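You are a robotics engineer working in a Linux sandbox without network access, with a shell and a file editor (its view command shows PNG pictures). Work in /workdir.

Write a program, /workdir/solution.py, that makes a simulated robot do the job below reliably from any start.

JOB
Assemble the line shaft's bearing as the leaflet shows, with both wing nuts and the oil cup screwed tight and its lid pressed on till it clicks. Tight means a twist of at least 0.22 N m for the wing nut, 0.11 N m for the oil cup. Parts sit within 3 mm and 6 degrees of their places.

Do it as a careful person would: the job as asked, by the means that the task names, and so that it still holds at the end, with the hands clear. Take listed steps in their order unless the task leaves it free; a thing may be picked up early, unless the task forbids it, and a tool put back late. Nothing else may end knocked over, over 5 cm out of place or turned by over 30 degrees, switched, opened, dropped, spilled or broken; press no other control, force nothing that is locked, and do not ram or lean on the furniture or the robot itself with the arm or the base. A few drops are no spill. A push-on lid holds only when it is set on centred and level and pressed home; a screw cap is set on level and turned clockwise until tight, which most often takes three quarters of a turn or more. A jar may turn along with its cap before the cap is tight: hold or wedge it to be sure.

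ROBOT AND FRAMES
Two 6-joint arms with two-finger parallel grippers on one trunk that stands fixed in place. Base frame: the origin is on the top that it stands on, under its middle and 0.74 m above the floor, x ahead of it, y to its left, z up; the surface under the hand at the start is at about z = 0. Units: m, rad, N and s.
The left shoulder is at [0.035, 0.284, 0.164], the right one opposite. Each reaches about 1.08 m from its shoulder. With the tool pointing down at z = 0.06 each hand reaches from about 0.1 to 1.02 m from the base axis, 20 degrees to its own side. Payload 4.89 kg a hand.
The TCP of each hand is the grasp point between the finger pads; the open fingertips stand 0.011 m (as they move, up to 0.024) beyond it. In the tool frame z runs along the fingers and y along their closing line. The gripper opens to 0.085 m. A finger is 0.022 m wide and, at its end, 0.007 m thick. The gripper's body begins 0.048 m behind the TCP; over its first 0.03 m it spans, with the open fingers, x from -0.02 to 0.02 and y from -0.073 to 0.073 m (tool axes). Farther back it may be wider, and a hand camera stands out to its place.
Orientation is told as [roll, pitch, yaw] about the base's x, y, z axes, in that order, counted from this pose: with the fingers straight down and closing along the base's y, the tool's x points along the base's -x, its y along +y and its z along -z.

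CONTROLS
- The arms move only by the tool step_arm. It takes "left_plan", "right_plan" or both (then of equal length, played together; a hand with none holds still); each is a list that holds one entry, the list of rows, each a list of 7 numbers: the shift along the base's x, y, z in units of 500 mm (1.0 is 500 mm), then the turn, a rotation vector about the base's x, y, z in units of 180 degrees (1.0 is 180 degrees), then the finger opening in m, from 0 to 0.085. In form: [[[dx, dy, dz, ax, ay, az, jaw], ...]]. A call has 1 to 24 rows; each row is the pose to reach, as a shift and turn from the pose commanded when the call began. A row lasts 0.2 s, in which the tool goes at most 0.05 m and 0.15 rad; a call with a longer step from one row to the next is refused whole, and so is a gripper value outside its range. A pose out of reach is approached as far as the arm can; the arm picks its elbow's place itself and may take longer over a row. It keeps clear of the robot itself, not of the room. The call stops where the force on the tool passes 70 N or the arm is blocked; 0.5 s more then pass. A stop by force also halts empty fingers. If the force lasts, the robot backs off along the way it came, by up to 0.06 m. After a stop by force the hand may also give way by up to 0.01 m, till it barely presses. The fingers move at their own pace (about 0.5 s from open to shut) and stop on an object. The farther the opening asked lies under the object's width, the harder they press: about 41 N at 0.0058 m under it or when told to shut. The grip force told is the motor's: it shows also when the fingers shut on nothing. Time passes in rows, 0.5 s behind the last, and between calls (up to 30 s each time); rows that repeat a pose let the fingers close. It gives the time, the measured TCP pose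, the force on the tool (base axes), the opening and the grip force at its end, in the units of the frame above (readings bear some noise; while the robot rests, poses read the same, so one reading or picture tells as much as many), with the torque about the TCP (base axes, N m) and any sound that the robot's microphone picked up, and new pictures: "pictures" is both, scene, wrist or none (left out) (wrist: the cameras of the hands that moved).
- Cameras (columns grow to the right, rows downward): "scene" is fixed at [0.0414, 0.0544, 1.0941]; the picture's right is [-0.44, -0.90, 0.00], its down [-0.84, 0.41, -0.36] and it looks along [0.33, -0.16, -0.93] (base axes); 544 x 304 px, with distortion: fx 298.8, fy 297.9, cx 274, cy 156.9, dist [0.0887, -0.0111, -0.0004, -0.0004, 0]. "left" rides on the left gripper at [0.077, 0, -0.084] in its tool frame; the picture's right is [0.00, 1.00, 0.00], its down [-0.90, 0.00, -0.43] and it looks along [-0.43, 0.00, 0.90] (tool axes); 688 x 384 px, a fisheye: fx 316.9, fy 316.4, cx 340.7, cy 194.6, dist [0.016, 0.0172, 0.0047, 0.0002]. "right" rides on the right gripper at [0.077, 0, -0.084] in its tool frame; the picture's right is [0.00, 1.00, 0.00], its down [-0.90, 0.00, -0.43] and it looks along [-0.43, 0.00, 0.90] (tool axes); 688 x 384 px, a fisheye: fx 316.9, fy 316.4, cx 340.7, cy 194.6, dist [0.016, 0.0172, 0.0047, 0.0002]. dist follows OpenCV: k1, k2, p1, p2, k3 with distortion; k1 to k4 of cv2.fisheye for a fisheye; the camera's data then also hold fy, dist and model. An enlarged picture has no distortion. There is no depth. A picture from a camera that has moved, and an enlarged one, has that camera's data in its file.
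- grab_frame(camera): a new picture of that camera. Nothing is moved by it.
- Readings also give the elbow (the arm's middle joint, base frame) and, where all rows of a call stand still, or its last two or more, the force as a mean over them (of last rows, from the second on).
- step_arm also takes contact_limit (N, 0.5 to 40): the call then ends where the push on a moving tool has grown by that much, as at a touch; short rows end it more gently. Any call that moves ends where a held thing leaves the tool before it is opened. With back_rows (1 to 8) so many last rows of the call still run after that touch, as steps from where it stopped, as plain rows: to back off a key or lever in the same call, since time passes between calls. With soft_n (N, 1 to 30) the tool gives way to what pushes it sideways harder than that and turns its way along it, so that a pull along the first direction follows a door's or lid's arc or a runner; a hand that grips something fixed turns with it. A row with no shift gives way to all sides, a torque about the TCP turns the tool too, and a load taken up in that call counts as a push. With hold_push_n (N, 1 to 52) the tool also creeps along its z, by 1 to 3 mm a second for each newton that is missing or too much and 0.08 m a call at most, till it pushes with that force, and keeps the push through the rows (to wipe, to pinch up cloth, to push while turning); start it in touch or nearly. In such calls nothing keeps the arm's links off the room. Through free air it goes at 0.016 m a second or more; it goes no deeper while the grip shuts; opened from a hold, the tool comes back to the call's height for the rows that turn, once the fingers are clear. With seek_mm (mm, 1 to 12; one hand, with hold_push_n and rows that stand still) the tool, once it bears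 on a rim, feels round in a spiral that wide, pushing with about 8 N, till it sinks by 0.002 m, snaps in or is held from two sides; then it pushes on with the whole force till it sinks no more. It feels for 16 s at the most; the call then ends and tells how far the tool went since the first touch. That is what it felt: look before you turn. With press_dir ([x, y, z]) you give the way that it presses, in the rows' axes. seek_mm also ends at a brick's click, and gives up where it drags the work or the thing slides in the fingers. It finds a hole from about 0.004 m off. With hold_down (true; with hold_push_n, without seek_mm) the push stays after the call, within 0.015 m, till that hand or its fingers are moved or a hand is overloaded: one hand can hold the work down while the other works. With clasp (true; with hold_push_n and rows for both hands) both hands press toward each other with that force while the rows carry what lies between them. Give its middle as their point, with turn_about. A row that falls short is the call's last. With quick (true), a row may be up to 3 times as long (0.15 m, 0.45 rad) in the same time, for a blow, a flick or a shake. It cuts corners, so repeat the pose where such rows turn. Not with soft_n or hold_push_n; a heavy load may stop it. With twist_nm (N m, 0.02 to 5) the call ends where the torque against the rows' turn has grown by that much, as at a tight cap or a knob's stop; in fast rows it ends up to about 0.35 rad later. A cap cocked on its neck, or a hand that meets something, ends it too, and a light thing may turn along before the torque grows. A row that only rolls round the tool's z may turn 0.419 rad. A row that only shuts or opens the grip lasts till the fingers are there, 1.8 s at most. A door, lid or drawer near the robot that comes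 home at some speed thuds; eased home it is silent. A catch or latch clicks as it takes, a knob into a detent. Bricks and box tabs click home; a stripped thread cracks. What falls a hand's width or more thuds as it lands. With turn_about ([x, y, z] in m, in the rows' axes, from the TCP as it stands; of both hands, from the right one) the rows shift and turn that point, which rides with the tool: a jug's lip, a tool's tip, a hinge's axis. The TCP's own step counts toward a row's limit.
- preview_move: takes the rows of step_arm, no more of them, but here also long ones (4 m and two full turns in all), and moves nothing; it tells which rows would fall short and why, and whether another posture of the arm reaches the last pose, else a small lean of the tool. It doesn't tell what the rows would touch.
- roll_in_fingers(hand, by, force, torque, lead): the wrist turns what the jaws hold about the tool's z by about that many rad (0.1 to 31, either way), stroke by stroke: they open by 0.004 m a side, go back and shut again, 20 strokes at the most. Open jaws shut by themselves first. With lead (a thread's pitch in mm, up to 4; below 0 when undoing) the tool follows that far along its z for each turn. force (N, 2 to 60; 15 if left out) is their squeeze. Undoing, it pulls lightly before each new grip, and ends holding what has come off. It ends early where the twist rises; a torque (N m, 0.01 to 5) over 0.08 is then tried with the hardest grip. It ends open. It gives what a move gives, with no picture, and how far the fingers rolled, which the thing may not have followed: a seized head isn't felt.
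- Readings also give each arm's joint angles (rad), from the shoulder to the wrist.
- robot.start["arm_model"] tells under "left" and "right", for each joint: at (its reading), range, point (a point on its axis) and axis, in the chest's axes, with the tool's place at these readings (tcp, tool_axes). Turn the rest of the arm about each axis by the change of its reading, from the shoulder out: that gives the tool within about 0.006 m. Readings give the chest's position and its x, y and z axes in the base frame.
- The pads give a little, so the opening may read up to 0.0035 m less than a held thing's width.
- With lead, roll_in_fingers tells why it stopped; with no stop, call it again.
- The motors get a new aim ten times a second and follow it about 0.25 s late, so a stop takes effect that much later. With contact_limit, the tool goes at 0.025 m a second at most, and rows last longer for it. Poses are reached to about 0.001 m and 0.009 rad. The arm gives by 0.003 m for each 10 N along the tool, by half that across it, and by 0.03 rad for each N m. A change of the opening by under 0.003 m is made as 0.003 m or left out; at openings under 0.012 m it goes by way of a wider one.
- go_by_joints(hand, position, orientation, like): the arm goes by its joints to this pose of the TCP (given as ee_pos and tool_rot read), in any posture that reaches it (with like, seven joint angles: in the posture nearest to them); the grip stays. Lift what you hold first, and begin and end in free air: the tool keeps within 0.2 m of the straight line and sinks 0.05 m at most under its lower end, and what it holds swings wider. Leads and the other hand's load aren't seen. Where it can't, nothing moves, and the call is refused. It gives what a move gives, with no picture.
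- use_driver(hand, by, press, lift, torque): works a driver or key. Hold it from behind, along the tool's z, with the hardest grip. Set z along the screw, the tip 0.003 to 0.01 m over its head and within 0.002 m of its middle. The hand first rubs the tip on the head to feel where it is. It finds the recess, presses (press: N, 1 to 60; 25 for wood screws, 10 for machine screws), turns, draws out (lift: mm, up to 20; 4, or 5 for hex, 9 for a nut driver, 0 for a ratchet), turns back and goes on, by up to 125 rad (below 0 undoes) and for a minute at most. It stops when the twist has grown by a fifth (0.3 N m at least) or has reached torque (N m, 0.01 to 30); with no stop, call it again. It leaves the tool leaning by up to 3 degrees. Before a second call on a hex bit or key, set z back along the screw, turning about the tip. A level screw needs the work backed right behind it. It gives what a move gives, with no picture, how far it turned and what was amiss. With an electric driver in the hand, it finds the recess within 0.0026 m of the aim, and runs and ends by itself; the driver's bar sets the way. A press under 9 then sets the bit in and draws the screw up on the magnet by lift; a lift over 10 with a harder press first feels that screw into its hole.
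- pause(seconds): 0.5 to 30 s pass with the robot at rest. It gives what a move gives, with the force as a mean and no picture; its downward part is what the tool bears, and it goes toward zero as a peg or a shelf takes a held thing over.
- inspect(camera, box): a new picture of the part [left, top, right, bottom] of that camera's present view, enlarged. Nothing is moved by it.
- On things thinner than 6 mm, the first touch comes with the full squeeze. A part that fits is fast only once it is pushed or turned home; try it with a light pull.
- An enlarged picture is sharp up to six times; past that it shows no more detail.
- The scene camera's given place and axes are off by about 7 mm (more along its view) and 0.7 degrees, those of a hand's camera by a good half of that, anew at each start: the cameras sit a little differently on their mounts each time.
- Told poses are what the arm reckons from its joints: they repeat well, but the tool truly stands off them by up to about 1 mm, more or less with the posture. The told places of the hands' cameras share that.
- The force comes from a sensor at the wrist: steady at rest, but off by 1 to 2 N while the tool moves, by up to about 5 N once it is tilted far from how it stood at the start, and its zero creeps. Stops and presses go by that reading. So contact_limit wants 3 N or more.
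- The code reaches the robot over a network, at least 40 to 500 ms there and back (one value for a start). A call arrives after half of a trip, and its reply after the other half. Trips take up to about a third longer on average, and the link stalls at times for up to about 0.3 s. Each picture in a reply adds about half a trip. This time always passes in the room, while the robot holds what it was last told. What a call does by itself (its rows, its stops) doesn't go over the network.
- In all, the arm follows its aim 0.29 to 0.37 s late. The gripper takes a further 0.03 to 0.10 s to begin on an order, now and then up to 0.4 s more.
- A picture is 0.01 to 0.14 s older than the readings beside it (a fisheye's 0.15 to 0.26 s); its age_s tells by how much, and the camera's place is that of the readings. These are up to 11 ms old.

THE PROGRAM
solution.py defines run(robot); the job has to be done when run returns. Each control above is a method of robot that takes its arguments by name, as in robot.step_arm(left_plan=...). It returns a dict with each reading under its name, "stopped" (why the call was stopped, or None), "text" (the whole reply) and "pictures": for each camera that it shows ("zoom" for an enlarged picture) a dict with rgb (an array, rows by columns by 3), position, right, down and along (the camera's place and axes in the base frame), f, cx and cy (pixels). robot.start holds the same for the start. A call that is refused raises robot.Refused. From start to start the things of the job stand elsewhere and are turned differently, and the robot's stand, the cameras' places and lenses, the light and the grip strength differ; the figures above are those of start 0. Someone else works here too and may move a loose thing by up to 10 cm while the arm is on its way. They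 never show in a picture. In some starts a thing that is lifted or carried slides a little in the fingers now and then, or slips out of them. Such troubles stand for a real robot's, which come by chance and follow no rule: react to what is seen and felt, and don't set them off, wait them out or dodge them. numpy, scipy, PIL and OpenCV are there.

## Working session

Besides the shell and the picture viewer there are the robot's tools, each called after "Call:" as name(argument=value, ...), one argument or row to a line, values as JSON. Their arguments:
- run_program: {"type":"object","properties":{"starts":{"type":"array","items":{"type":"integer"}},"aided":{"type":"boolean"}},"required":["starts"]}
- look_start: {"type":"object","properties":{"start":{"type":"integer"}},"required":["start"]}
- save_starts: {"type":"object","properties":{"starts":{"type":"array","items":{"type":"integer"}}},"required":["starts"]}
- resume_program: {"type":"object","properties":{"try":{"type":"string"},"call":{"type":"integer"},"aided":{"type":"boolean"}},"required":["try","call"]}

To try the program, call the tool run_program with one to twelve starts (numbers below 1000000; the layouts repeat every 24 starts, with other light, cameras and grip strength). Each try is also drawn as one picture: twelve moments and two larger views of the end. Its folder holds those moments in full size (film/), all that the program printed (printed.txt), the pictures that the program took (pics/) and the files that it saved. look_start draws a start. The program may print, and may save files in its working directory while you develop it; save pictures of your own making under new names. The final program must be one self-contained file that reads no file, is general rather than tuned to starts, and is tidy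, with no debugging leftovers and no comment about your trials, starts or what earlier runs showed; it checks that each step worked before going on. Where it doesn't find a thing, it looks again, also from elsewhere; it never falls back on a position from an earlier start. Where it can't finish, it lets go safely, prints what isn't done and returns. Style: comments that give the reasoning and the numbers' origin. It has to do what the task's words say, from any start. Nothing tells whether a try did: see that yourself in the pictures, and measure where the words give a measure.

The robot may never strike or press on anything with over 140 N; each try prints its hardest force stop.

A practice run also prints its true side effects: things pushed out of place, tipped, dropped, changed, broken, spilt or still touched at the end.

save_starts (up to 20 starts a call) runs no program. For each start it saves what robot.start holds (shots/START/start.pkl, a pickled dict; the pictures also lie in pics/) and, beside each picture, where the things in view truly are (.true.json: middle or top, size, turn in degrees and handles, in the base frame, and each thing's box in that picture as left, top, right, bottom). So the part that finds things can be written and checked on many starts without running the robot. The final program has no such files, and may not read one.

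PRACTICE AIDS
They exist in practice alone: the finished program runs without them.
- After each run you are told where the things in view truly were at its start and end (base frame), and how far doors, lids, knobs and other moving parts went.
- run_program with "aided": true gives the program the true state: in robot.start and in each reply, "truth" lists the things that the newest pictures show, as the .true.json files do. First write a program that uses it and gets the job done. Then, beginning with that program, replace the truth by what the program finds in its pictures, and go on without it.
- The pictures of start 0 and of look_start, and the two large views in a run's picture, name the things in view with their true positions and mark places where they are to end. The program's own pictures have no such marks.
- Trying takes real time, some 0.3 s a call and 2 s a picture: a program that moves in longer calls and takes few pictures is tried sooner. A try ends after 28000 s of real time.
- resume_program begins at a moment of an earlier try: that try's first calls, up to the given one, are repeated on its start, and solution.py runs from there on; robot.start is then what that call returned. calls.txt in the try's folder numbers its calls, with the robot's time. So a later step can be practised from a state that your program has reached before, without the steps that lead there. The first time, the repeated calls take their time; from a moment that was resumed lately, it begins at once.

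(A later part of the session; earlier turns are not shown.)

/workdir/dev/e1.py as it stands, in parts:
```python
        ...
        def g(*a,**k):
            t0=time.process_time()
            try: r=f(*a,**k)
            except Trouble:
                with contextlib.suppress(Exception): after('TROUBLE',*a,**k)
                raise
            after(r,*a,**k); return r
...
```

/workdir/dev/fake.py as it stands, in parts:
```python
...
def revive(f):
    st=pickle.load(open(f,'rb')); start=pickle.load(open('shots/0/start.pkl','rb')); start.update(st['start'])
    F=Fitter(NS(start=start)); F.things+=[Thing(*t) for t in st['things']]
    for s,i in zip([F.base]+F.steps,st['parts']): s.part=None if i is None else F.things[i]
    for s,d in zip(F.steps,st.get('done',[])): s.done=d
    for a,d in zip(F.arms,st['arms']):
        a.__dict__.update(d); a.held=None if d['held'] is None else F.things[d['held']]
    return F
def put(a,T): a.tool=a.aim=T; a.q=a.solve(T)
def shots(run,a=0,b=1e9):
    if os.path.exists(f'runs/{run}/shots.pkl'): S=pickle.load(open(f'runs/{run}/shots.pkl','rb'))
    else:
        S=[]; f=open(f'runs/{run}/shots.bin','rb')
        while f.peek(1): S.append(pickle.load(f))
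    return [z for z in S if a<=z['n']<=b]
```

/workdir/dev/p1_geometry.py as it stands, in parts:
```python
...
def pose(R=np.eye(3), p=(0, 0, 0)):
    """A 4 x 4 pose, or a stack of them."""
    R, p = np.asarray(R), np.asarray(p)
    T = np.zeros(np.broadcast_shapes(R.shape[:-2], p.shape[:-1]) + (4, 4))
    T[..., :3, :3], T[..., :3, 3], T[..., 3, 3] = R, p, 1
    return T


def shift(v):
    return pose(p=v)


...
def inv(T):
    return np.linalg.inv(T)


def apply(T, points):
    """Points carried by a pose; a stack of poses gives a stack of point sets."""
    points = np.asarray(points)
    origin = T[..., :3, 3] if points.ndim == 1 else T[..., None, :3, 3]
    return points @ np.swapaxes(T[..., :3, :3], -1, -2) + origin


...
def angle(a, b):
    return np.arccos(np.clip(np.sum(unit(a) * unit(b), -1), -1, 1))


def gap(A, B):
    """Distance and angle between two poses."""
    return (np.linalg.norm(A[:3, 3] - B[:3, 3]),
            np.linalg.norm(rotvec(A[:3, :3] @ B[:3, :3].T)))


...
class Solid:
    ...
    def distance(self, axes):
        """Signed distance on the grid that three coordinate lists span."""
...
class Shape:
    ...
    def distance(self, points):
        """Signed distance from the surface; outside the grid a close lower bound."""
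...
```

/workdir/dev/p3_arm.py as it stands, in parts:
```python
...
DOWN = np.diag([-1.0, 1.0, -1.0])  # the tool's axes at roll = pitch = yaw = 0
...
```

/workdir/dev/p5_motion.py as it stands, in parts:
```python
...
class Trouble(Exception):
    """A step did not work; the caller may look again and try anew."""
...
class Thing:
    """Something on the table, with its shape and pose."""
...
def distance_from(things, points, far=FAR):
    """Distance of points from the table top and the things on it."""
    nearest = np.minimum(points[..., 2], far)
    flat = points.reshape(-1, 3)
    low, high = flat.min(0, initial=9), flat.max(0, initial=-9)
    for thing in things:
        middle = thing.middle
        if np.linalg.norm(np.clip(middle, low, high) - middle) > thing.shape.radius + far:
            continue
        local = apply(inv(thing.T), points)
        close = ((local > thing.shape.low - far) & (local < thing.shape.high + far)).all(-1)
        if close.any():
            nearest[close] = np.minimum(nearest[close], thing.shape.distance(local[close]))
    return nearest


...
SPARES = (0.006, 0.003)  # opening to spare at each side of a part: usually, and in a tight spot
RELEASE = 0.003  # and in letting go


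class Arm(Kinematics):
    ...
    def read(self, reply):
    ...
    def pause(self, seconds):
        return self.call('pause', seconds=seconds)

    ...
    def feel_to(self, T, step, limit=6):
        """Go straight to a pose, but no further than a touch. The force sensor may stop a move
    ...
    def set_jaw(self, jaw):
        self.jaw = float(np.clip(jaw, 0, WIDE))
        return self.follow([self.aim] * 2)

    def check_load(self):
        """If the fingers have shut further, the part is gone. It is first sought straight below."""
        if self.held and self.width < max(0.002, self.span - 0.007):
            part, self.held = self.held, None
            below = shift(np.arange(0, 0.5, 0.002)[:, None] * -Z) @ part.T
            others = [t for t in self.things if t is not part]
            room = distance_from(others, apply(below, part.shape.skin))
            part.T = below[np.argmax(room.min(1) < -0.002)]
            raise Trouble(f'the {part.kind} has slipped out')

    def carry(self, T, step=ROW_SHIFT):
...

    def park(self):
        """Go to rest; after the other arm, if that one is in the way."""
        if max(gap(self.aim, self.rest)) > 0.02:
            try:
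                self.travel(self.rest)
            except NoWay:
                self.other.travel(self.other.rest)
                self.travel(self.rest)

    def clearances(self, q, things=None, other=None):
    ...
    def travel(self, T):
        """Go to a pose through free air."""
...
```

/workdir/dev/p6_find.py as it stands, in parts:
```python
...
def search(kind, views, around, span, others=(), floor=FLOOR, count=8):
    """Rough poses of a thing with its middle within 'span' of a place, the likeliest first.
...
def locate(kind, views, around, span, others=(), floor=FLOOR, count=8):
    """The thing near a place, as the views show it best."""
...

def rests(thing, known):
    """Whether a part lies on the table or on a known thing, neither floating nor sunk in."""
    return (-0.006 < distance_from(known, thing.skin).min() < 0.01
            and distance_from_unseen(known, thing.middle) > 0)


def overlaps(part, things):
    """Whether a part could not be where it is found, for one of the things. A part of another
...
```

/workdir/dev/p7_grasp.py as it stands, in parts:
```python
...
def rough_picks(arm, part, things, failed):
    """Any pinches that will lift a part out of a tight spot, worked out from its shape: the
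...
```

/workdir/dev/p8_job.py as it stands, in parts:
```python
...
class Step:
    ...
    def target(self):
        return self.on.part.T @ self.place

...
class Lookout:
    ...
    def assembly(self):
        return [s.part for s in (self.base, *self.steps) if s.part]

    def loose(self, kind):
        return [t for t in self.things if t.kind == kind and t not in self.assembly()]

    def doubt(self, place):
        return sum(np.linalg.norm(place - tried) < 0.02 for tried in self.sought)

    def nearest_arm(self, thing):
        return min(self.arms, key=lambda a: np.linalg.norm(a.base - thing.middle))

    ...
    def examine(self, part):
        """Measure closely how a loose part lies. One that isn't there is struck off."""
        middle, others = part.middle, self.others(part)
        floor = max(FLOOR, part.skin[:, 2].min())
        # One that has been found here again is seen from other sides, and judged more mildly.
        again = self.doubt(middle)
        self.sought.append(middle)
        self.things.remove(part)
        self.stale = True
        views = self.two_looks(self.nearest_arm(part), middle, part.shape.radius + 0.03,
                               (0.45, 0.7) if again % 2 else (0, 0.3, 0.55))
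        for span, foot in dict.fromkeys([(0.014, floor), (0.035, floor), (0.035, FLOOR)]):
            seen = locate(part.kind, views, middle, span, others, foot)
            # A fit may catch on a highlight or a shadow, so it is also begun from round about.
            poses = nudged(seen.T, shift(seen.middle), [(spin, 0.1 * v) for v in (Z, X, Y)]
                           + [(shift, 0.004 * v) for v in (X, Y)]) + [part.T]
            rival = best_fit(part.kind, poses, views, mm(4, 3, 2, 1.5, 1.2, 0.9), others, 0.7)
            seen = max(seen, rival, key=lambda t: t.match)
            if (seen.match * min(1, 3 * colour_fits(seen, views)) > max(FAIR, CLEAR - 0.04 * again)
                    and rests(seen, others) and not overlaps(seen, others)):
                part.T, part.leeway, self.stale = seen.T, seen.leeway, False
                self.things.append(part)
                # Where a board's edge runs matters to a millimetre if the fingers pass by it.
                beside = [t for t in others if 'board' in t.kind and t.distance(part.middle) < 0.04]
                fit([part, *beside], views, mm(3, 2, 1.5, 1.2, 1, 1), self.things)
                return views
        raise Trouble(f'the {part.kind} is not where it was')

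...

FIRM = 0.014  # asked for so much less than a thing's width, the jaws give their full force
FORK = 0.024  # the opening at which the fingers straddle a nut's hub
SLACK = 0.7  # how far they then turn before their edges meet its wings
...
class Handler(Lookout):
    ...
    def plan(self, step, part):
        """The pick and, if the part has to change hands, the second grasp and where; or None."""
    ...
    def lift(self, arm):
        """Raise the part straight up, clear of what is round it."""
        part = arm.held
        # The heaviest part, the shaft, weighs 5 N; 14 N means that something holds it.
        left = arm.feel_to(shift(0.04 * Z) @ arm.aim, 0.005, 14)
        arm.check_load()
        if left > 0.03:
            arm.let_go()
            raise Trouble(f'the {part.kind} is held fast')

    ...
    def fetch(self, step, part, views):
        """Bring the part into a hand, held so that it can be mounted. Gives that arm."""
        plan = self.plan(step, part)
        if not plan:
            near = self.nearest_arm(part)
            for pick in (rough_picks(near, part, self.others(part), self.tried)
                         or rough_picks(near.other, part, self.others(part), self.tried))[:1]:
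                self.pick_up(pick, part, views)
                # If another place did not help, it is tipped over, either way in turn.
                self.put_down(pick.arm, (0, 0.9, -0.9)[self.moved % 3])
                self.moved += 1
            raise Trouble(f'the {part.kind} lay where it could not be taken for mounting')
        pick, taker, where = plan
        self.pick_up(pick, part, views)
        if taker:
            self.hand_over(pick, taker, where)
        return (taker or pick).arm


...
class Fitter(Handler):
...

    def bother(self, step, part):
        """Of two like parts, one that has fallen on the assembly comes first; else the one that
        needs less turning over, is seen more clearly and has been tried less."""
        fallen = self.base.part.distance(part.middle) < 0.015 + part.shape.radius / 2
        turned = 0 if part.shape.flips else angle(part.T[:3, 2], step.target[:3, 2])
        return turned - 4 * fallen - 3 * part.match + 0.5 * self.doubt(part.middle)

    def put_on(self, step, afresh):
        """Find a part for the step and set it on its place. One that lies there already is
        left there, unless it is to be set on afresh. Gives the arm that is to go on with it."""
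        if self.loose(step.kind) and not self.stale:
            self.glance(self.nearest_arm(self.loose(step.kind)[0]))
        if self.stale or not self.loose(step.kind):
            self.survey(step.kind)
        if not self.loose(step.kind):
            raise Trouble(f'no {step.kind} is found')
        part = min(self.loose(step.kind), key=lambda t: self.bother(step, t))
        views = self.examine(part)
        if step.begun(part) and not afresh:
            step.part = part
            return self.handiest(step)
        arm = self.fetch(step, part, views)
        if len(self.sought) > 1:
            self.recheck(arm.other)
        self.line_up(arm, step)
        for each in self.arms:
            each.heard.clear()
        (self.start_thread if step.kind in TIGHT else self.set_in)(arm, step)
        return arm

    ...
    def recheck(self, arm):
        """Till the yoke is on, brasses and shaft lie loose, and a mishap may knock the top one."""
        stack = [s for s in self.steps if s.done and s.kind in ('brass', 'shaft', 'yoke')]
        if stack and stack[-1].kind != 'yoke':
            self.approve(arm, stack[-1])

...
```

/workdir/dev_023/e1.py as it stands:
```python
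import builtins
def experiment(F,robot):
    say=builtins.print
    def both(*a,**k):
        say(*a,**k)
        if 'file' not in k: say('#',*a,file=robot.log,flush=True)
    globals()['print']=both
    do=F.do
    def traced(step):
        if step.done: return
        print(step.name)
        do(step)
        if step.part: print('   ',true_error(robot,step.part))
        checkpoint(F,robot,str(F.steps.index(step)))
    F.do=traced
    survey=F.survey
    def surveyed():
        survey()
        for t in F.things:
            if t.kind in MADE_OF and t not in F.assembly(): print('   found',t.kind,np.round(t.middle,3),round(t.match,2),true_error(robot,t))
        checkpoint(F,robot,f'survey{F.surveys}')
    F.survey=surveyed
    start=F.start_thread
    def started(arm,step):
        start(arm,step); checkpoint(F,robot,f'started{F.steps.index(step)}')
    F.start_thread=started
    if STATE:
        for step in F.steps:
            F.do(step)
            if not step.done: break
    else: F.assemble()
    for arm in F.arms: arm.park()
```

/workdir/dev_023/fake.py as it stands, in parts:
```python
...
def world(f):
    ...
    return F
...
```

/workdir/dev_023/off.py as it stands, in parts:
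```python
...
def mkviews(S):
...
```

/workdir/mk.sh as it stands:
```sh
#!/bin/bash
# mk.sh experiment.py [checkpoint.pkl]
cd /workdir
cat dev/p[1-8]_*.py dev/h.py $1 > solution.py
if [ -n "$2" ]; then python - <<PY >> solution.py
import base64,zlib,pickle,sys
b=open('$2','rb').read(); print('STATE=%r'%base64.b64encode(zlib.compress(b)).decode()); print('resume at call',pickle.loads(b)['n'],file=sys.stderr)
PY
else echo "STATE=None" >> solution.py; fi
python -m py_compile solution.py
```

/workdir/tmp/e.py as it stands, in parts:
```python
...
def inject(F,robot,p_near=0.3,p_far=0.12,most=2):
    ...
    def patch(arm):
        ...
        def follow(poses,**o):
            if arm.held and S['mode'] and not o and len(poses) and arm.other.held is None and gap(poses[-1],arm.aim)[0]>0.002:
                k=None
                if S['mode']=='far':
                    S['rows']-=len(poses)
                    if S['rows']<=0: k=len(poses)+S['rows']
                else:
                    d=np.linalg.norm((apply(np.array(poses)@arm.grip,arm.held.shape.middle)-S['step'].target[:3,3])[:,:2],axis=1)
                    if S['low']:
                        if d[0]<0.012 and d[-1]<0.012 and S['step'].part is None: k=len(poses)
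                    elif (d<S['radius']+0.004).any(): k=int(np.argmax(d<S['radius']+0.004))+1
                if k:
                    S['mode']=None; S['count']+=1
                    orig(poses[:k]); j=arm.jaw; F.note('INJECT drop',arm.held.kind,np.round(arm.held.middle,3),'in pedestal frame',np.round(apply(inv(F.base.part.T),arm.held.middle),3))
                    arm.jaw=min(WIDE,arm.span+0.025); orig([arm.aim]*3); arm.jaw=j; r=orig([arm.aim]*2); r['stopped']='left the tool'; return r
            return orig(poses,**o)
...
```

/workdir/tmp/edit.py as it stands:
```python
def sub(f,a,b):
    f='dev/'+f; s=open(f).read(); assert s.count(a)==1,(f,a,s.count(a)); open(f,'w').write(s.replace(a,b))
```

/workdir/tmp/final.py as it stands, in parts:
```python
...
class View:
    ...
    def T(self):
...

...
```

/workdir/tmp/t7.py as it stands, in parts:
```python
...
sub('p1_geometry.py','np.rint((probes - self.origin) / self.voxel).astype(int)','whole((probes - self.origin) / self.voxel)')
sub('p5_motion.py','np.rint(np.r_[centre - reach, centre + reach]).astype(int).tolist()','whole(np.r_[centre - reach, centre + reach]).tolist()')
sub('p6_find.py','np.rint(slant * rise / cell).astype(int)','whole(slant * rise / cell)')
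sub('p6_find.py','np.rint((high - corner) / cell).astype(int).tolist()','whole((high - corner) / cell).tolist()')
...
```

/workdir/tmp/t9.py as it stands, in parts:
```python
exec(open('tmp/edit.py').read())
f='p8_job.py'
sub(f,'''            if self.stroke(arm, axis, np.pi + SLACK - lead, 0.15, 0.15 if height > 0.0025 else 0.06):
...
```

View /workdir/tmp/v.png

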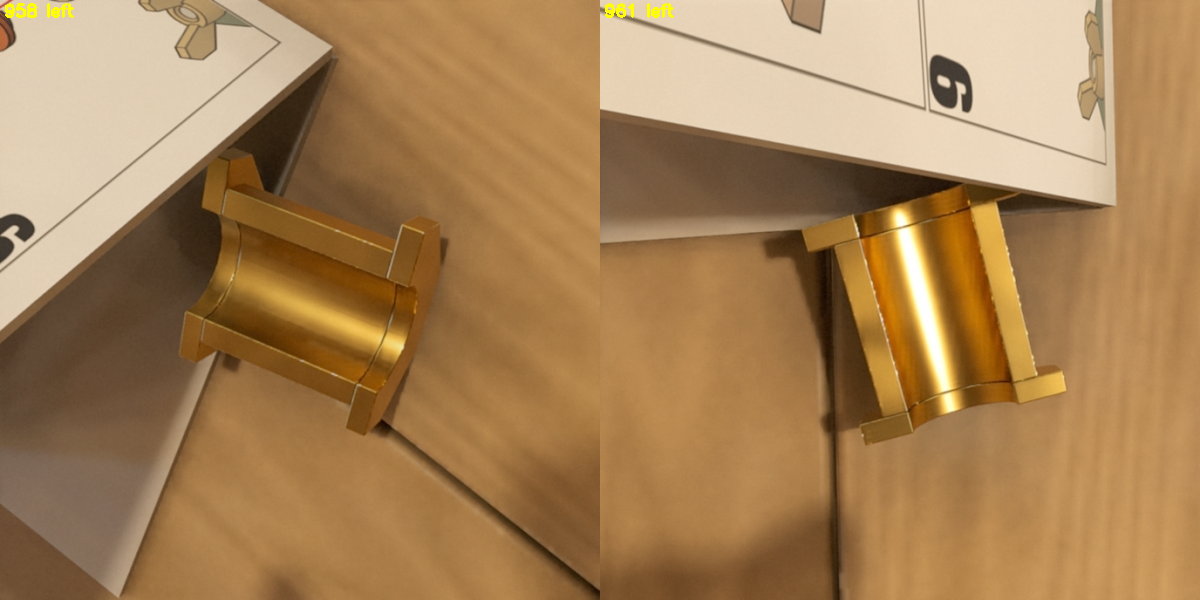

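```bash
cd /workdir; cat > tmp/slips.py <<'EOF'
import re,glob,collections
tot=collections.Counter(); held=collections.Counter()
for f in sorted(glob.glob('runs/0[2-3][0-9]_start*/log.txt')):
    L=open(f).read().split('\n'); out=[]; inj=-9; t=0; grab={}; lifts=0; sec=0; last=None; w={}
    for i,l in enumerate(L):
        m=re.match(r'(\d+) t([\d.]+) step_arm (left|right)_plan=(\d+)(.*?)\|.* w([\d.]+) g([\d.]+)',l)
        if 'INJECT' in l: inj=i
        if m:
            t=float(m[2]); h=m[3]; g=float(m[7])
            if g>15 and h not in grab: grab[h]=(t,float(m[6]),g); lifts+=1
            if 'left the tool' in l and i-inj>4 and h in grab: out.append(f'[{m[1]} {h[0]} w{grab[h][1]*1000:.0f} g{grab[h][2]:.0f} after {t-grab[h][0]:.0f}s z{re.search(r"\| \[([^]]*)\]",l)[1].split()[2]}]')
            if g<5 and h in grab: sec+=t-grab[h][0]; del grab[h]
    if t>500: print(f.split('/')[1],'grips',lifts,'held',round(sec),' '.join(out))
EOF
python tmp/slips.py
```

```text
021_start101 grips 12 held 65 
022_start101 grips 2 held 3 
023_start101 grips 21 held 464 [551 r w26 g20 after 1s z0.1289] [824 r w26 g19 after 1s z0.1294]
023_start103 grips 23 held 531 [614 l w26 g19 after 1s z0.1291] [910 l w26 g20 after 2s z0.1279]
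023_start106 grips 20 held 529 [840 r w26 g18 after 2s z0.1279]
023_start110 grips 24 held 555 [608 r w0 g33 after 0s z0.0443] [890 l w26 g17 after 2s z0.1253] [918 r w30 g45 after 12s z0.1642]
024_start100 grips 22 held 480 [501 l w24 g24 after 1s z0.122] [696 l w26 g18 after 2s z0.1223]
024_start107 grips 26 held 611 [770 l w25 g19 after 0s z0.1205] [771 l w25 g19 after 1s z0.1205] [973 r w14 g29 after 8s z0.21]
024_start108 grips 24 held 603 [67 l w52 g29 after 8s z0.2195] [560 l w25 g17 after 1s z0.1221] [753 l w26 g16 after 2s z0.1217]
024_start112 grips 20 held 473 [491 l w26 g19 after 1s z0.1201]
024_start118 grips 22 held 491 [313 r w20 g21 after 2s z0.0478] [501 l w28 g19 after 1s z0.1208] [693 l w28 g19 after 1s z0.1212]
025_start102 grips 21 held 454 
025_start104 grips 25 held 610 
025_start105 grips 9 held 148 
025_start111 grips 16 held 441 
025_start114 grips 20 held 517 
025_start115 grips 17 held 193 
025_start96 grips 3 held 91 
025_start98 grips 11 held 292 
026_start120 grips 27 held 662 
026_start121 grips 2 held 35 
026_start123 grips 25 held 546 
026_start133 grips 34 held 750 
026_start137 grips 27 held 687 
026_start140 grips 24 held 579 
026_start141 grips 28 held 769 
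026_start143 grips 25 held 728 
032_start121 grips 35 held 906 [345 r w26 g27 after 6s z0.1432] [578 l w26 g27 after 6s z0.1531] [1219 l w26 g17 after 2s z0.1199]
032_start124 grips 42 held 885 [345 l w56 g30 after 4s z0.0687] [872 r w19 g28 after 3s z0.0534] [895 r w19 g30 after 5s z0.1273] [1107 l w26 g17 after 1s z0.1204] [1385 l w26 g16 after 1s z0.1212]
032_start125 grips 28 held 714 [821 l w26 g16 after 1s z0.1196] [1120 r w25 g16 after 2s z0.1195]
032_start126 grips 36 held 673 [218 l w25 g32 after 37s z0.1092] [297 l w38 g32 after 6s z0.1716] [370 l w52 g32 after 7s z0.1426] [453 l w38 g31 after 8s z0.1242] [524 r w68 g32 after 3s z0.132] [663 r w67 g32 after 2s z0.0481] [1367 l w26 g19 after 1s z0.121] [1665 l w14 g32 after 6s z0.1503]
032_start127 grips 11 held 233 [289 l w38 g39 after 6s z0.1689] [459 r w38 g39 after 33s z0.2576] [563 l w38 g39 after 31s z0.2882] [639 l w52 g39 after 7s z0.1453]
032_start129 grips 34 held 738 [153 l w38 g29 after 6s z0.0893] [842 l w25 g16 after 1s z0.1212] [1138 l w25 g16 after 1s z0.1206] [1188 l w30 g30 after 14s z0.1296] [1260 l w30 g30 after 5s z0.1208]
032_start131 grips 26 held 624 [652 l w26 g19 after 1s z0.1205] [872 l w26 g19 after 2s z0.1204]
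032_start135 grips 28 held 829 
```

```bash
cd /workdir; cat > tmp/lf.py <<'EOF'
exec(open('dev/fake.py').read())
S=shots('032_start127',958,961); V,arms=mkviews(S); arms['left'].mount=S[0]['mount']
others=[Thing(k,T) for k,T in S[0]['things']]
L=[t for t in others if t.kind=='leaflet'][0]
for oth in (others,[t for t in others if t is not L]):
    s=locate('brass',V,np.array([0.526,0.2875,0.017]),0.02,oth)
    print(s.middle,s.match,s.shown,angle(s.T[:3,2],Z),'depth',L.distance(s.skin).min(),rests(s,others),overlaps(s,others),apply(inv(L.T),s.middle),np.abs(apply(inv(L.T),s.skin)[:,1]).min())
EOF
python tmp/lf.py; ls runs/032_start127/film/ | head -30; ls runs/032_start127/pics | head -5
```

```text
[0.51699482 0.28455959 0.01378077] 0.7908261576012374 1.8876281613123718 0.06911955661085203 depth -0.00699255708605051 False True [-0.05163544  0.23299572  0.01347482] 0.20300744303733018
[0.51694231 0.28456134 0.01395825] 0.7761678163858029 2.0 0.07203510622830384 depth -0.006977087818086147 False True [-0.05168776  0.23300083  0.01365229] 0.20302291250215368
00_0s.png
01_70s.png
02_150s.png
03_336s.png
04_678s.png
05_1069s.png
06_1328s.png
07_1824s.png
08_2507s.png
09_3345s.png
10_3708s.png
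11_4183s.png
000_left.json
000_left.png
000_right.json
000_right.png
000_scene.json
```

```bash
cd /workdir; for s in 121 124 125 126 129 131 135; do echo "=== $s"; grep '^#' runs/032_start$s/log.txt | grep 'INJECT\|^# [a-z].*: \|plan None' | sed 's/in pedestal frame.*//; s/^# *//; s/ the commanded pose.*//' | awk -F': ' '{ if (NF>1) {$1=""; print} else print }' | sed 's/INJECT drop/INJ/; s/\[.*//; s/ the / /g; s/is not where it was/gone/; s/has slipped out/slip/; s/lay where it could not be taken for mounting/ROUGH/' | grep -v 'plan None' | tr '\n' '|' | tr -s ' '; echo; done
```

```text
=== 121
INJ spacer | spacer slip|INJ yoke | yoke slip| yoke gone| yoke slip|INJ yoke | yoke slip| yoke gone|INJ yoke | yoke slip| yoke gone| yoke slip| yoke gone|INJ nut | left arm was stopped left tool| nut slip| nut gone| nut ROUGH|INJ nut | left arm was stopped left tool|INJ cup | cup slip| cup gone| cup gone|INJ cup | cup slip| cup gone|
=== 124
INJ brass | brass slip|INJ shaft | shaft slip|INJ brass | brass slip| brass gone|INJ brass | brass slip| fingers did not shut on brass as they should| brass slip|INJ spacer | spacer slip| spacer gone|INJ yoke | yoke slip| yoke gone| fingers did not shut on nut as they should| nut ROUGH|INJ nut | nut slip| nut slip|INJ nut | nut slip| nut ROUGH|INJ nut | left arm was stopped left tool|INJ nut | left arm was stopped left tool| nut slip|INJ cup | cup slip| cup gone|
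=== 125
INJ brass | brass slip| brass gone|INJ spacer | spacer slip| spacer gone| spacer gone| spacer gone|INJ spacer | spacer slip|INJ yoke | yoke slip|INJ nut | nut slip| nut gone|INJ cup | cup slip| cup gone|
=== 126
 brass ROUGH|INJ brass | brass slip|INJ shaft | shaft slip| shaft gone| shaft slip| brass slip| brass gone| brass slip| brass slip| brass slip|INJ brass | brass slip| brass slip|INJ brass | brass slip| brass gone| brass slip| brass has moved| brass ROUGH|INJ spacer | spacer slip|INJ lid | lid slip| lid gone|INJ lid | lid slip| lid slip|
=== 129
 brass slip| brass gone| brass gone|INJ brass | brass slip| brass ROUGH|INJ brass | brass slip| brass gone|INJ spacer | spacer slip| nut ROUGH|INJ nut | nut slip| nut gone| cup slip| cup gone| cup slip|
=== 131
INJ shaft | shaft slip|INJ brass | brass slip| brass gone|INJ brass | brass slip| nut ROUGH| nut ROUGH| lid ROUGH|
=== 135
 brass ROUGH|INJ brass | brass slip|INJ brass | brass slip|INJ spacer | spacer slip| spacer has moved| fingers did not shut on spacer as they should| spacer gone| spacer gone| spacer gone|INJ nut | nut slip| nut ROUGH| nut ROUGH|INJ lid | lid slip| lid gone|
```

```bash
cd /workdir; for s in 121 124 125 126 131; do echo "=== $s"; grep '^#' runs/032_start$s/log.txt | grep -v 'found\|checkpoint\|gauge\|confirm' | sed 's/true-est.*//' | awk '/====/{p=0} /==== (shaft|yoke)/{p=1} p' | cut -c2-110; done
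```

```text
=== 121
    ==== shaft
    examine shaft 0.67 [0.3716 0.2736 0.0299] 90.0 
    plan ('left', 1.21, 0.025, 0.006, None)
    lower -1.1 [0.3, 3.4, 8.9] [ 0.  -0.4 -4.7]
    inspect 0.71 0.74 [0.6, -0.2, 1.7] 
    ==== yoke
    examine yoke 0.78 [ 0.2676 -0.2221  0.0288] 0.0 
    plan ('right', 0.41, 0.027, 0.006, None)
    INJECT drop yoke [0.235 0.032 0.19 ] in pedestal frame [-0.005 -0.013  0.19 ]
 yoke: the yoke has slipped out
    examine yoke 0.79 [0.235  0.0322 0.0962] 0.0 
 yoke: the yoke is not where it was
    examine yoke 0.71 [ 0.3407 -0.0569  0.019 ] 90.0 
    plan ('right', 2.43, 0.027, 0.006, None)
    inspect 0.78 0.72 [0.0, 0.0, 0.0] 
 yoke: the yoke has slipped out
    ==== yoke
    examine yoke 0.76 [ 0.3732 -0.0892  0.0262] 11.0 
    plan ('right', 0.45, 0.027, 0.006, None)
    INJECT drop yoke [0.274 0.032 0.159] in pedestal frame [ 0.019 -0.044  0.159]
 yoke: the yoke has slipped out
    examine yoke 0.76 [0.2737 0.0315 0.0991] 3.0 
 yoke: the yoke is not where it was
    examine yoke 0.8 [0.3307 0.0257 0.05  ] 26.0 
    plan ('left', 0.66, 0.027, 0.006, None)
    inspect 0.8 0.73 [0.4, 0.0, 12.4] 
    INJECT drop yoke [0.291 0.093 0.158] in pedestal frame [ 0.079 -0.021  0.158]
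 yoke: the yoke has slipped out
    examine yoke 0.79 [0.2911 0.0925 0.1   ] 0.0 
 yoke: the yoke is not where it was
    examine yoke 0.76 [0.3906 0.087  0.0184] 0.0 
    plan ('left', 0.41, 0.027, 0.006, None)
    inspect 0.8 0.72 [0.0, 0.0, 0.0] 
 yoke: the yoke has slipped out
    ==== yoke
    examine yoke 0.76 [0.4487 0.2076 0.0563] 0.0 
 yoke: the yoke is not where it was
    examine yoke 0.8 [0.4172 0.1202 0.0183] 0.0 
    plan ('left', 0.41, 0.027, 0.006, None)
    inspect 0.81 0.73 [0.2, 0.1, 6.5] 
    lower -0.2 [0.3, -0.2, 6.1] [ 1.4 -0.2 -6.3]
    inspect 0.77 0.71 [0.7, -0.9, 9.0] 
=== 124
    ==== shaft
    examine shaft 0.67 [0.3497 0.2164 0.0282] 90.0 
    plan ('left', 1.37, 0.025, 0.006, None)
    INJECT drop shaft [0.381 0.162 0.181] in pedestal frame [0.114 0.069 0.18 ]
 shaft: the shaft has slipped out
    examine shaft 0.72 [0.4038 0.1815 0.0182] 90.0 
    plan ('left', 1.21, 0.025, 0.006, None)
    inspect 0.82 0.8 [0.4, -0.1, 5.9] 
    lower -2.1 [0.4, 2.4, 8.0] [ 0.5  0.3 -3.5]
    inspect 0.73 0.74 [0.1, 0.1, 4.3] 
    ==== yoke
    examine yoke 0.75 [ 0.269  -0.311   0.0285] 0.0 
    plan ('right', 1.33, 0.027, 0.006, None)
    INJECT drop yoke [0.312 0.004 0.144] in pedestal frame [ 0.022 -0.076  0.143]
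 yoke: the yoke has slipped out
    examine yoke 0.77 [0.3124 0.0042 0.0396] 0.0 
 yoke: the yoke is not where it was
    examine yoke 0.78 [ 0.3484 -0.0908  0.0191] 179.0 
    plan ('right', 0.43, 0.039, 0.006, (0.027, array([0.27, 0.18, 0.19])))
    inspect 0.83 0.79 [0.2, -0.1, 3.1] 
    lower -0.0 [0.4, -0.0, 5.6] [ 0.5  1.  -4.9]
    inspect 0.83 0.67 [0.3, -0.4, 3.1] 
=== 125
    ==== shaft
    examine shaft 0.7 [0.3957 0.2764 0.0233] 81.0 
    plan ('left', 1.25, 0.025, 0.006, None)
    lower -1.8 [0.8, 2.7, 5.1] [ 0.   0.4 -3.3]
    inspect 0.73 0.73 [0.3, 0.1, 0.4] 
    ==== yoke
    examine yoke 0.7 [ 0.2213 -0.3779  0.0284] 0.0 
    plan ('right', 1.39, 0.027, 0.006, None)
    INJECT drop yoke [ 0.26  -0.068  0.125] in pedestal frame [ 0.    -0.     0.125]
 yoke: the yoke has slipped out
    examine yoke 0.74 [ 0.2592 -0.0681  0.0958] 1.0 
    inspect 0.81 0.71 [0.4, -0.4, 6.0] 
=== 126
    ==== shaft
    examine shaft 0.72 [0.3829 0.1826 0.03  ] 90.0 
    plan ('left', 1.21, 0.025, 0.006, None)
    INJECT drop shaft [ 0.295 -0.029  0.179] in pedestal frame [0.01  0.01  0.179]
 shaft: the shaft has slipped out
    examine shaft 0.69 [ 0.2953 -0.0288  0.0657] 90.0 
 shaft: the shaft is not where it was
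    examine shaft 0.71 [0.2701 0.0643 0.0266] 75.0 
    plan ('left', 1.3, 0.025, 0.006, None)
    inspect 0.83 0.81 [0.4, 0.1, 5.4] 
 shaft: the shaft has slipped out
    examine shaft 0.7 [ 0.2859 -0.0388  0.0648] 90.0 
    inspect 0.71 0.74 [0.5, 0.1, 3.5] 
    ==== yoke
    examine yoke 0.77 [ 0.278  -0.3897  0.0281] 0.0 
    plan ('right', 0.87, 0.027, 0.006, None)
    lower 0.5 [0.1, 0.5, 4.0] [ 1.3 -0.9 -6.4]
    inspect 0.81 0.66 [0.2, -0.8, 8.5] 
=== 131
    ==== shaft
    examine shaft 0.66 [0.3761 0.1198 0.0295] 90.0 
    plan ('left', 1.21, 0.025, 0.006, None)
    INJECT drop shaft [ 0.229 -0.106  0.088] in pedestal frame [ 0.    -0.     0.087]
 shaft: the shaft has slipped out
    examine shaft 0.65 [ 0.2294 -0.1054  0.0648] 90.0 
    inspect 0.7 0.71 [0.4, 0.0, 7.1] 
    ==== yoke
    examine yoke 0.67 [ 0.3156 -0.4267  0.0283] 0.0 
    plan ('right', 0.44, 0.027, 0.006, None)
    lower -0.5 [0.5, -0.5, 4.9] [-1.1  1.4 -3.9]
    inspect 0.75 0.65 [0.9, -0.6, 6.3] 
```

```bash
cd /workdir; show(){ awk -v a=$2 -v b=$3 '/^[0-9]/{n=$1} n>=a&&n<=b' runs/$1/log.txt | grep -v ' inspect \(left\|right\)$' | sed 's/ M\[[^]]*\]//g; s/; the commanded pose.*//' | cut -c1-230; echo; }; show 032_start126 514 527; show 032_start126 653 665; show 032_start124 333 346; show 032_start129 1180 1190;  show 032_start129 1252 1262
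```

```text
#    examine brass 0.61 [ 0.2985 -0.0509  0.0904] 169.0 true-est [ 8.5 -1.1 -2.4] tilt 141 yaw 178.0
#    plan None
515 t1200.8 step_arm right_plan=23 | [ 0.3186 -0.0479  0.1534] F[ 1.4  1.7 -1.6] w0.0848 g0.0
516 t1202.5 pause seconds=1.0 | [0.3297 0.4999 0.3295] F[ 0.6 -0.4  0.8] w0.0853 g0.1 | [ 0.3184 -0.0479  0.1533] F[ 1.4  1.7 -1.7] w0.0848 g0.1
518 t1204.2 step_arm right_plan=2 | [ 0.3184 -0.0479  0.1533] F[ 1.5  1.6 -1.6] w0.0799 g0.0
519 t1205.6 step_arm right_plan=3 | [ 0.3115 -0.048   0.1291] F[ 2.2  1.1 -1.6] w0.0799 g0.1
520 t1206.7 step_arm right_plan=2 | [ 0.3116 -0.0481  0.1292] F[ 2.1  0.7 -1.6] w0.0799 g0.0
521 t1209.3 step_arm right_plan=9 contact_limit=6 | [ 0.3051 -0.0485  0.105 ] F[ 1.7  1.  -1.8] w0.0799 g0.0
522 t1210.7 step_arm right_plan=2 | [ 0.3056 -0.0482  0.1065] F[0.3 0.4 1.7] w0.0675 g32.0
523 t1211.8 pause seconds=0.5 | [0.3297 0.4999 0.3295] F[ 0.3 -0.5  0.6] w0.0853 g0.0 | [ 0.3057 -0.0481  0.1065] F[0.7 0.7 1.8] w0.0675 g31.5
524 t1213.7 step_arm right_plan=9 contact_limit=14 | [ 0.3055 -0.0485  0.132 ] F[ 1.5  0.9 -2.8] w0.054 g0.1 ['stopped in row 7 (right hand): the held thing left the tool
525 t1215.0 step_arm right_plan=3 contact_limit=14 | [ 0.3044 -0.0483  0.1455] F[ 1.8  2.1 -2.3] w0.054 g0.1
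# upper half brass: the brass has slipped out
526 t1220.7 step_arm right_plan=24 | [ 0.3297 -0.4996  0.3299] F[ 1.   0.4 -2.3] w0.054 g0.0
527 t1222.3 step_arm left_plan=4 | [0.2939 0.3512 0.3122] F[ 0.5 -0.8  0.4] w0.0853 g0.0

653 t1533.2 step_arm right_plan=12 | [ 0.1635 -0.1643  0.0785] F[-0.4  0.2 -0.6] w0.0853 g0.0
654 t1534.9 pause seconds=1.0 | [0.3296 0.4998 0.3296] F[ 0.6 -0.2  0.6] w0.0853 g0.1 | [ 0.1635 -0.1643  0.0786] F[-0.5  0.1 -1.1] w0.0853 g0.2
656 t1536.7 step_arm right_plan=2 | [ 0.1635 -0.1643  0.0785] F[-0.6  0.1 -1.2] w0.0783 g0.0
657 t1538.0 step_arm right_plan=3 | [ 0.1674 -0.1694  0.055 ] F[-0.1 -0.4 -0.6] w0.0783 g0.0
658 t1539.2 step_arm right_plan=2 | [ 0.1675 -0.1693  0.0552] F[-0.3 -0.4 -0.8] w0.0783 g0.1
659 t1540.2 step_arm right_plan=1 | [ 0.1689 -0.1686  0.0542] F[ 0.3 -0.3 -1.1] w0.0783 g0.1
660 t1542.7 step_arm right_plan=9 contact_limit=6 | [ 0.1731 -0.1726  0.0301] F[-0.3 -0.7 -0.5] w0.0783 g0.1
661 t1544.1 step_arm right_plan=2 | [ 0.1729 -0.1721  0.0306] F[-1.1  0.4  1.3] w0.0667 g31.9
662 t1545.3 pause seconds=0.5 | [0.3296 0.4998 0.3296] F[ 0.6 -0.1  0.9] w0.0853 g0.1 | [ 0.1729 -0.1721  0.0306] F[-0.6  0.2  1.1] w0.0667 g31.9
663 t1546.6 step_arm right_plan=8 contact_limit=14 | [ 0.1737 -0.1726  0.0481] F[ 0.1 -0.5 -1. ] w0.0524 g0.0 ['stopped in row 4 (right hand): the held thing left the tool
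664 t1548.3 step_arm right_plan=5 contact_limit=14 | [ 0.1723 -0.1733  0.07  ] F[-0.5  0.1 -0.5] w0.0524 g0.1
# upper half brass: the brass has slipped out
665 t1552.6 step_arm right_plan=17 | [ 0.4026 -0.0162  0.3851] F[ 1.2  0.9 -2.3] w0.0853 g0.0

333 t753.5 step_arm left_plan=16 | [0.3061 0.1681 0.1038] F[ 0.2  3.8 -3.5] w0.0851 g0.1
334 t755.1 pause seconds=1.0 | [0.3063 0.1682 0.104 ] F[ 0.5  3.9 -3.4] w0.0851 g0.1 | [ 0.33   -0.4999  0.3294] F[ 0.   0.  -0.2] w0.0851 g0.0
#    examine brass 0.82 [0.2017 0.1567 0.0133] 0.0 true-est [ 1.3  0.3 -0.3] tilt 0 yaw -171.0
#    plan None
336 t763.2 step_arm left_plan=10 | [0.2128 0.1826 0.078 ] F[0.7 1.  0.2] w0.0851 g0.1
337 t764.9 pause seconds=1.0 | [0.2129 0.1827 0.0781] F[0.6 0.9 0. ] w0.0851 g0.0 | [ 0.33   -0.4999  0.3294] F[0.5 0.  0. ] w0.0851 g0.1
339 t766.6 step_arm left_plan=2 | [0.2129 0.1827 0.0781] F[ 0.4  1.1 -0.2] w0.0691 g0.0
340 t767.9 step_arm left_plan=3 | [0.2084 0.1786 0.0542] F[ 0.   0.7 -0.1] w0.0691 g0.1
341 t769.1 step_arm left_plan=2 | [0.2084 0.1787 0.0542] F[-0.2  0.6  0. ] w0.0691 g0.1
342 t771.6 step_arm left_plan=9 contact_limit=6 | [0.2042 0.1744 0.0295] F[0.  1.1 0.2] w0.0691 g0.1
343 t773.0 step_arm left_plan=2 | [0.204  0.1772 0.0296] F[-1.3 11.8  2.1] w0.0557 g29.5
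344 t774.1 pause seconds=0.5 | [0.204  0.1772 0.0296] F[-1.4 11.9  2.1] w0.055 g29.7 | [ 0.33   -0.4999  0.3294] F[ 0.1  0.  -0.1] w0.0851 g0.0
345 t776.5 step_arm left_plan=9 contact_limit=14 | [0.2039 0.1745 0.0687] F[-0.5  2.4  1.6] w0.0432 g0.0 ['stopped in row 9 (left hand): the held thing left the tool
# upper half brass: the brass has slipped out
346 t779.4 step_arm left_plan=10 | [0.4239 0.1837 0.3854] F[ 0.3  1.  -0.3] w0.0848 g0.2

1180 t2239.4 step_arm left_plan=1 | [0.3103 0.231  0.1525] F[-2.2  2.3 -3.7] w0.036 g0.1
1181 t2240.5 step_arm left_plan=2 | [0.3103 0.231  0.1525] F[-2.2  2.3 -3.8] w0.036 g0.1
1182 t2242.9 step_arm left_plan=9 contact_limit=6 | [0.2924 0.2142 0.1454] F[-2.2  2.  -3. ] w0.036 g0.1
1183 t2244.2 step_arm left_plan=2 | [0.2924 0.2142 0.1453] F[-1.5  2.5 -3.2] w0.0296 g30.1
1184 t2245.2 pause seconds=0.5 | [0.2924 0.2142 0.1453] F[-1.7  2.3 -3.3] w0.0296 g30.4 | [0.2832 0.196  0.1568] F[-0.9 -0.2  0.2] w0.03 g29.6
1185 t2246.4 step_arm right_plan=2 | [0.2842 0.1966 0.1567] F[-1.1 -0.3 -0.1] w0.042 g0.0
1186 t2248.7 step_arm right_plan=8 | [0.2762 0.1553 0.2129] F[-1.   0.2  0.4] w0.042 g0.0
1187 t2254.0 step_arm right_plan=23 | [ 0.3293 -0.4998  0.3297] F[ 0.3 -0.3  0. ] w0.042 g0.0
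1188 t2257.9 step_arm left_plan=24 | [0.2926 0.1622 0.1296] F[-1.3 -1.4 -2.5] w0.016 g0.1 ['heard: thud', 'stopped in row 17 (left hand): the held thing left the tool
# oil cup: the cup has slipped out
1189 t2260.2 step_arm left_plan=8 | [0.426  0.1794 0.3863] F[-1.1 -1.2  0.3] w0.0852 g0.1
1190 t2261.7 pause seconds=1.0 | [0.4259 0.1793 0.386 ] F[-1.4 -0.8  0.4] w0.0852 g0.2 | [ 0.3297 -0.4997  0.3297] F[ 0.6 -0.1 -0.1] w0.042 g0.1

1253 t2389.5 step_arm left_plan=2 | [0.3696 0.1602 0.0798] F[-0.8  1.8  0.9] w0.0356 g0.1
1254 t2390.7 step_arm left_plan=3 | [0.3693 0.1515 0.0559] F[-0.9  0.9  1.7] w0.0356 g0.1
1255 t2391.8 step_arm left_plan=2 | [0.3694 0.1516 0.0561] F[-0.8  1.   1.7] w0.0356 g0.0
1256 t2394.2 step_arm left_plan=9 contact_limit=6 | [0.368  0.1434 0.0326] F[-1.   0.9  1.4] w0.0356 g0.1
1257 t2395.4 step_arm left_plan=2 | [0.368  0.1434 0.0326] F[-0.9  1.4  1.5] w0.03 g29.6
1258 t2396.5 pause seconds=0.5 | [0.368  0.1434 0.0326] F[-1.   1.2  1.8] w0.03 g29.9 | [ 0.3292 -0.4997  0.3294] F[ 0.5 -0.2  0.4] w0.0852 g0.1
1259 t2398.9 step_arm left_plan=9 contact_limit=14 | [0.368  0.1437 0.0721] F[-0.6  1.4 -0.5] w0.03 g29.5
1260 t2400.4 step_arm left_plan=6 | [0.3622 0.1965 0.1208] F[-0.8  2.4 -1.6] w0.0156 g0.0 ['stopped in row 5 (left hand): the held thing left the tool
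# oil cup: the cup has slipped out
1261 t2403.7 step_arm left_plan=13 | [0.3682 0.3969 0.3124] F[-0.7 -1.  -1.1] w0.0852 g0.0
1262 t2405.2 pause seconds=1.0 | [0.3683 0.3966 0.3122] F[-0.7 -0.7 -1.2] w0.0852 g0.1 | [ 0.3292 -0.4997  0.3294] F[-0.1  0.1  0.3] w0.0852 g0.1
```

```bash
cd /workdir; cat > tmp/t10.py <<'EOF'
exec(open('tmp/edit.py').read())
f='p6_find.py'
sub(f,'''def rests(thing, known):
    """Whether a part lies on the table or on a known thing, neither floating nor sunk in."""
    return (-0.006 < distance_from(known, thing.skin).min() < 0.01
''','''def massive(things):
    """All but the leaflet: its ends are open, so a part may reach into its outline."""
    return [t for t in things if t.kind != 'leaflet']


def rests(thing, known):
    """Whether a part lies on the table or on a known thing, neither floating nor sunk in."""
    return (-0.006 < distance_from(massive(known), thing.skin).min() < 0.01
''')
sub(f,'''    for thing in things:
        depth = -min(''','''    for thing in massive(things):
        depth = -min(''')
f='p5_motion.py'
sub(f,'''        """If the fingers have shut further, the part is gone. It is first sought straight below."""
        if self.held and self.width < max(0.002, self.span - 0.007):
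            part, self.held = self.held, None
            below = shift(np.arange(0, 0.5, 0.002)[:, None] * -Z) @ part.T
            others = [t for t in self.things if t is not part]
            room = distance_from(others, apply(below, part.shape.skin))
            part.T = below[np.argmax(room.min(1) < -0.002)]
            raise Trouble(f'the {part.kind} has slipped out')
''','''        """If the fingers have shut further, the part has turned in them or is gone. One that is
        gone is first sought straight below."""
        part = self.held
        if not part or self.width > max(0.002, self.span - 0.007):
            return
        for _ in range(2):
            if self.width > self.jaw + 0.002:  # something still stops them, so they grip it anew
                self.set_jaw(self.width - FIRM)
                self.pause(0.5)
        if self.width > self.jaw + 0.002:
            self.span = self.width
            raise Trouble(f'the {part.kind} has turned in the fingers')
        self.held = None
        below = shift(np.arange(0, 0.5, 0.002)[:, None] * -Z) @ part.T
        others = [t for t in self.things if t is not part]
        room = distance_from(others, apply(below, part.shape.skin))
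        part.T = below[np.argmax(room.min(1) < -0.002)]
        raise Trouble(f'the {part.kind} has slipped out')
''')
sub(f,'''RELEASE = 0.003  # and in letting go
''','''RELEASE = 0.003  # and in letting go
FIRM = 0.014  # asked for so much less than a thing's width, the jaws give their full force
''')
sub(f,'''        """Go to rest; after the other arm, if that one is in the way."""
        if max(gap(self.aim, self.rest)) > 0.02:
            try:
                self.travel(self.rest)
            except NoWay:
                self.other.travel(self.other.rest)
                self.travel(self.rest)
''','''        """Stand aside; after the other arm, if that one is in the way."""
        if max(gap(self.aim, self.aside())) > 0.02:
            try:
                self.travel(self.aside())
            except NoWay:
                self.other.travel(self.other.aside())
                self.travel(self.aside())
''')
sub(f,'''    def park(self):
''','''    def aside(self):
        """Where the hand waits: at rest or, with a load that might fall, low over its board."""
        if not self.held:
            return self.rest
        board = next(t for t in self.things if t.kind == self.name + ' board')
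        return pose(DOWN, board.middle + (0, -0.05 * self.side, 0.12))

    def park(self):
''')
f='p8_job.py'
sub(f,'''FIRM = 0.014  # asked for so much less than a thing's width, the jaws give their full force
''','')
sub(f,'''        part = arm.held
        # The heaviest part, the shaft, weighs 5 N; 14 N means that something holds it.
''','''        part, leaflet = arm.held, self.loose('leaflet')[0]
        if leaflet.distance(part.skin).min() < -0.002:  # it is first drawn out of the open end
            out = leaflet.T[:3, 1] * np.sign(apply(inv(leaflet.T), part.middle)[1])
            arm.feel_to(shift(part.shape.radius * out + 0.003 * Z) @ arm.aim, 0.005, 14)
        # The heaviest part, the shaft, weighs 5 N; 14 N means that something holds it.
''')
sub(f,'''    def bother(self, step, part):
        """Of two like parts, one that has fallen on the assembly comes first; else the one that
        needs less turning over, is seen more clearly and has been tried less."""
        fallen = self.base.part.distance(part.middle) < 0.015 + part.shape.radius / 2
        turned = 0 if part.shape.flips else angle(part.T[:3, 2], step.target[:3, 2])
        return turned - 4 * fallen - 3 * part.match + 0.5 * self.doubt(part.middle)
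''','''    def fallen(self, part):
        """Whether a loose part lies on the assembly or against it."""
        return any(t.distance(part.middle) < 0.015 + part.shape.radius / 2 for t in self.assembly())

    def bother(self, step, part):
        """Of two like parts, one that has fallen on the assembly comes first; else the one that
        needs less turning over, is seen more clearly and has been tried less."""
        turned = 0 if part.shape.flips else angle(part.T[:3, 2], step.target[:3, 2])
        return turned - 4 * self.fallen(part) - 3 * part.match + 0.5 * self.doubt(part.middle)
''')
sub(f,'''        arm = self.fetch(step, part, views)
        if len(self.sought) > 1:
            self.recheck(arm.other)
''','''        # After a mishap the work so far is checked, as soon as the part is not lying on it.
        fallen = self.fallen(part)
        if len(self.sought) > 1 and not fallen:
            self.recheck(self.nearest_arm(part))
        arm = self.fetch(step, part, views)
        if fallen:
            self.recheck(arm.other)
''')
EOF
python tmp/t10.py; grep -n '.\{101,\}' dev/p[1-9]_*.py; python tmp/sv.py 032_start127:8,9,10,12 & cat >> tmp/lf.py <<'EOF'
F=revive('runs/032_start127/cp_survey11.pkl'); F.things[:]=[t for t in F.things if t not in F.loose('brass')]+[s]
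for a in F.arms: put(a,a.rest)
p=F.plan(F.steps[2],s); print('plan',p and (p[0].cost,p[0].width,np.degrees(angle((s.T@p[0].grasp)[:3,2],-Z)),p[1] is not None))
print([(round(x.cost,2),x.width) for x in rough_picks(F.arms[0],s,F.others(s),[])])
EOF
python tmp/lf.py; wait
```

```text
[0.51699482 0.28455959 0.01378077] 0.7908261576012374 1.8876281613123718 0.06911955661085203 depth -0.00699255708605051 True False [-0.05163544  0.23299572  0.01347482] 0.20300744303733018
[0.51694231 0.28456134 0.01395825] 0.7761678163858029 2.0 0.07203510622830384 depth -0.006977087818086147 True False [-0.05168776  0.23300083  0.01365229] 0.20302291250215368
plan None
[(np.float64(0.24), np.float64(0.038)), (np.float64(0.24), np.float64(0.038)), (np.float64(0.28), np.float64(0.039)), (np.float64(0.28), np.float64(0.039)), (np.float64(0.45), np.float64(0.039))]
032_start127 survey8 brass 142s [] lack [] yoke:0.70 spacer:0.77 lid:0.69 nut:0.54 cup:0.53 brass:0.48 nut:0.50 spacer:0.50
032_start127 survey9 brass 172s [] lack [] yoke:0.66 spacer:0.78 lid:0.72 spacer:0.64 cup:0.55 nut:0.51 brass:0.45 nut:0.39/WRONG[0.52 0.3  0.02]
032_start127 survey10 brass 129s [] lack [] yoke:0.74 lid:0.74 spacer:0.75 spacer:0.67 nut:0.57 nut:0.53 cup:0.52 brass:0.47
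Still running in the background as job /tmp/bash_jobs.1000/3bffbcd62278 (pid 8652).
```

```bash
cd /workdir; sleep 100; cat /tmp/bash_jobs.1000/3bffbcd62278/stdout | tail -1; ./mk.sh dev/e1.py runs/032_start127/cp_survey8.pkl
```

```text
032_start127 survey12 brass 145s [] lack [] yoke:0.65 spacer:0.76 lid:0.72 spacer:0.63 cup:0.52 nut:0.51 nut:0.49 brass:0.44
resume at call 717
```

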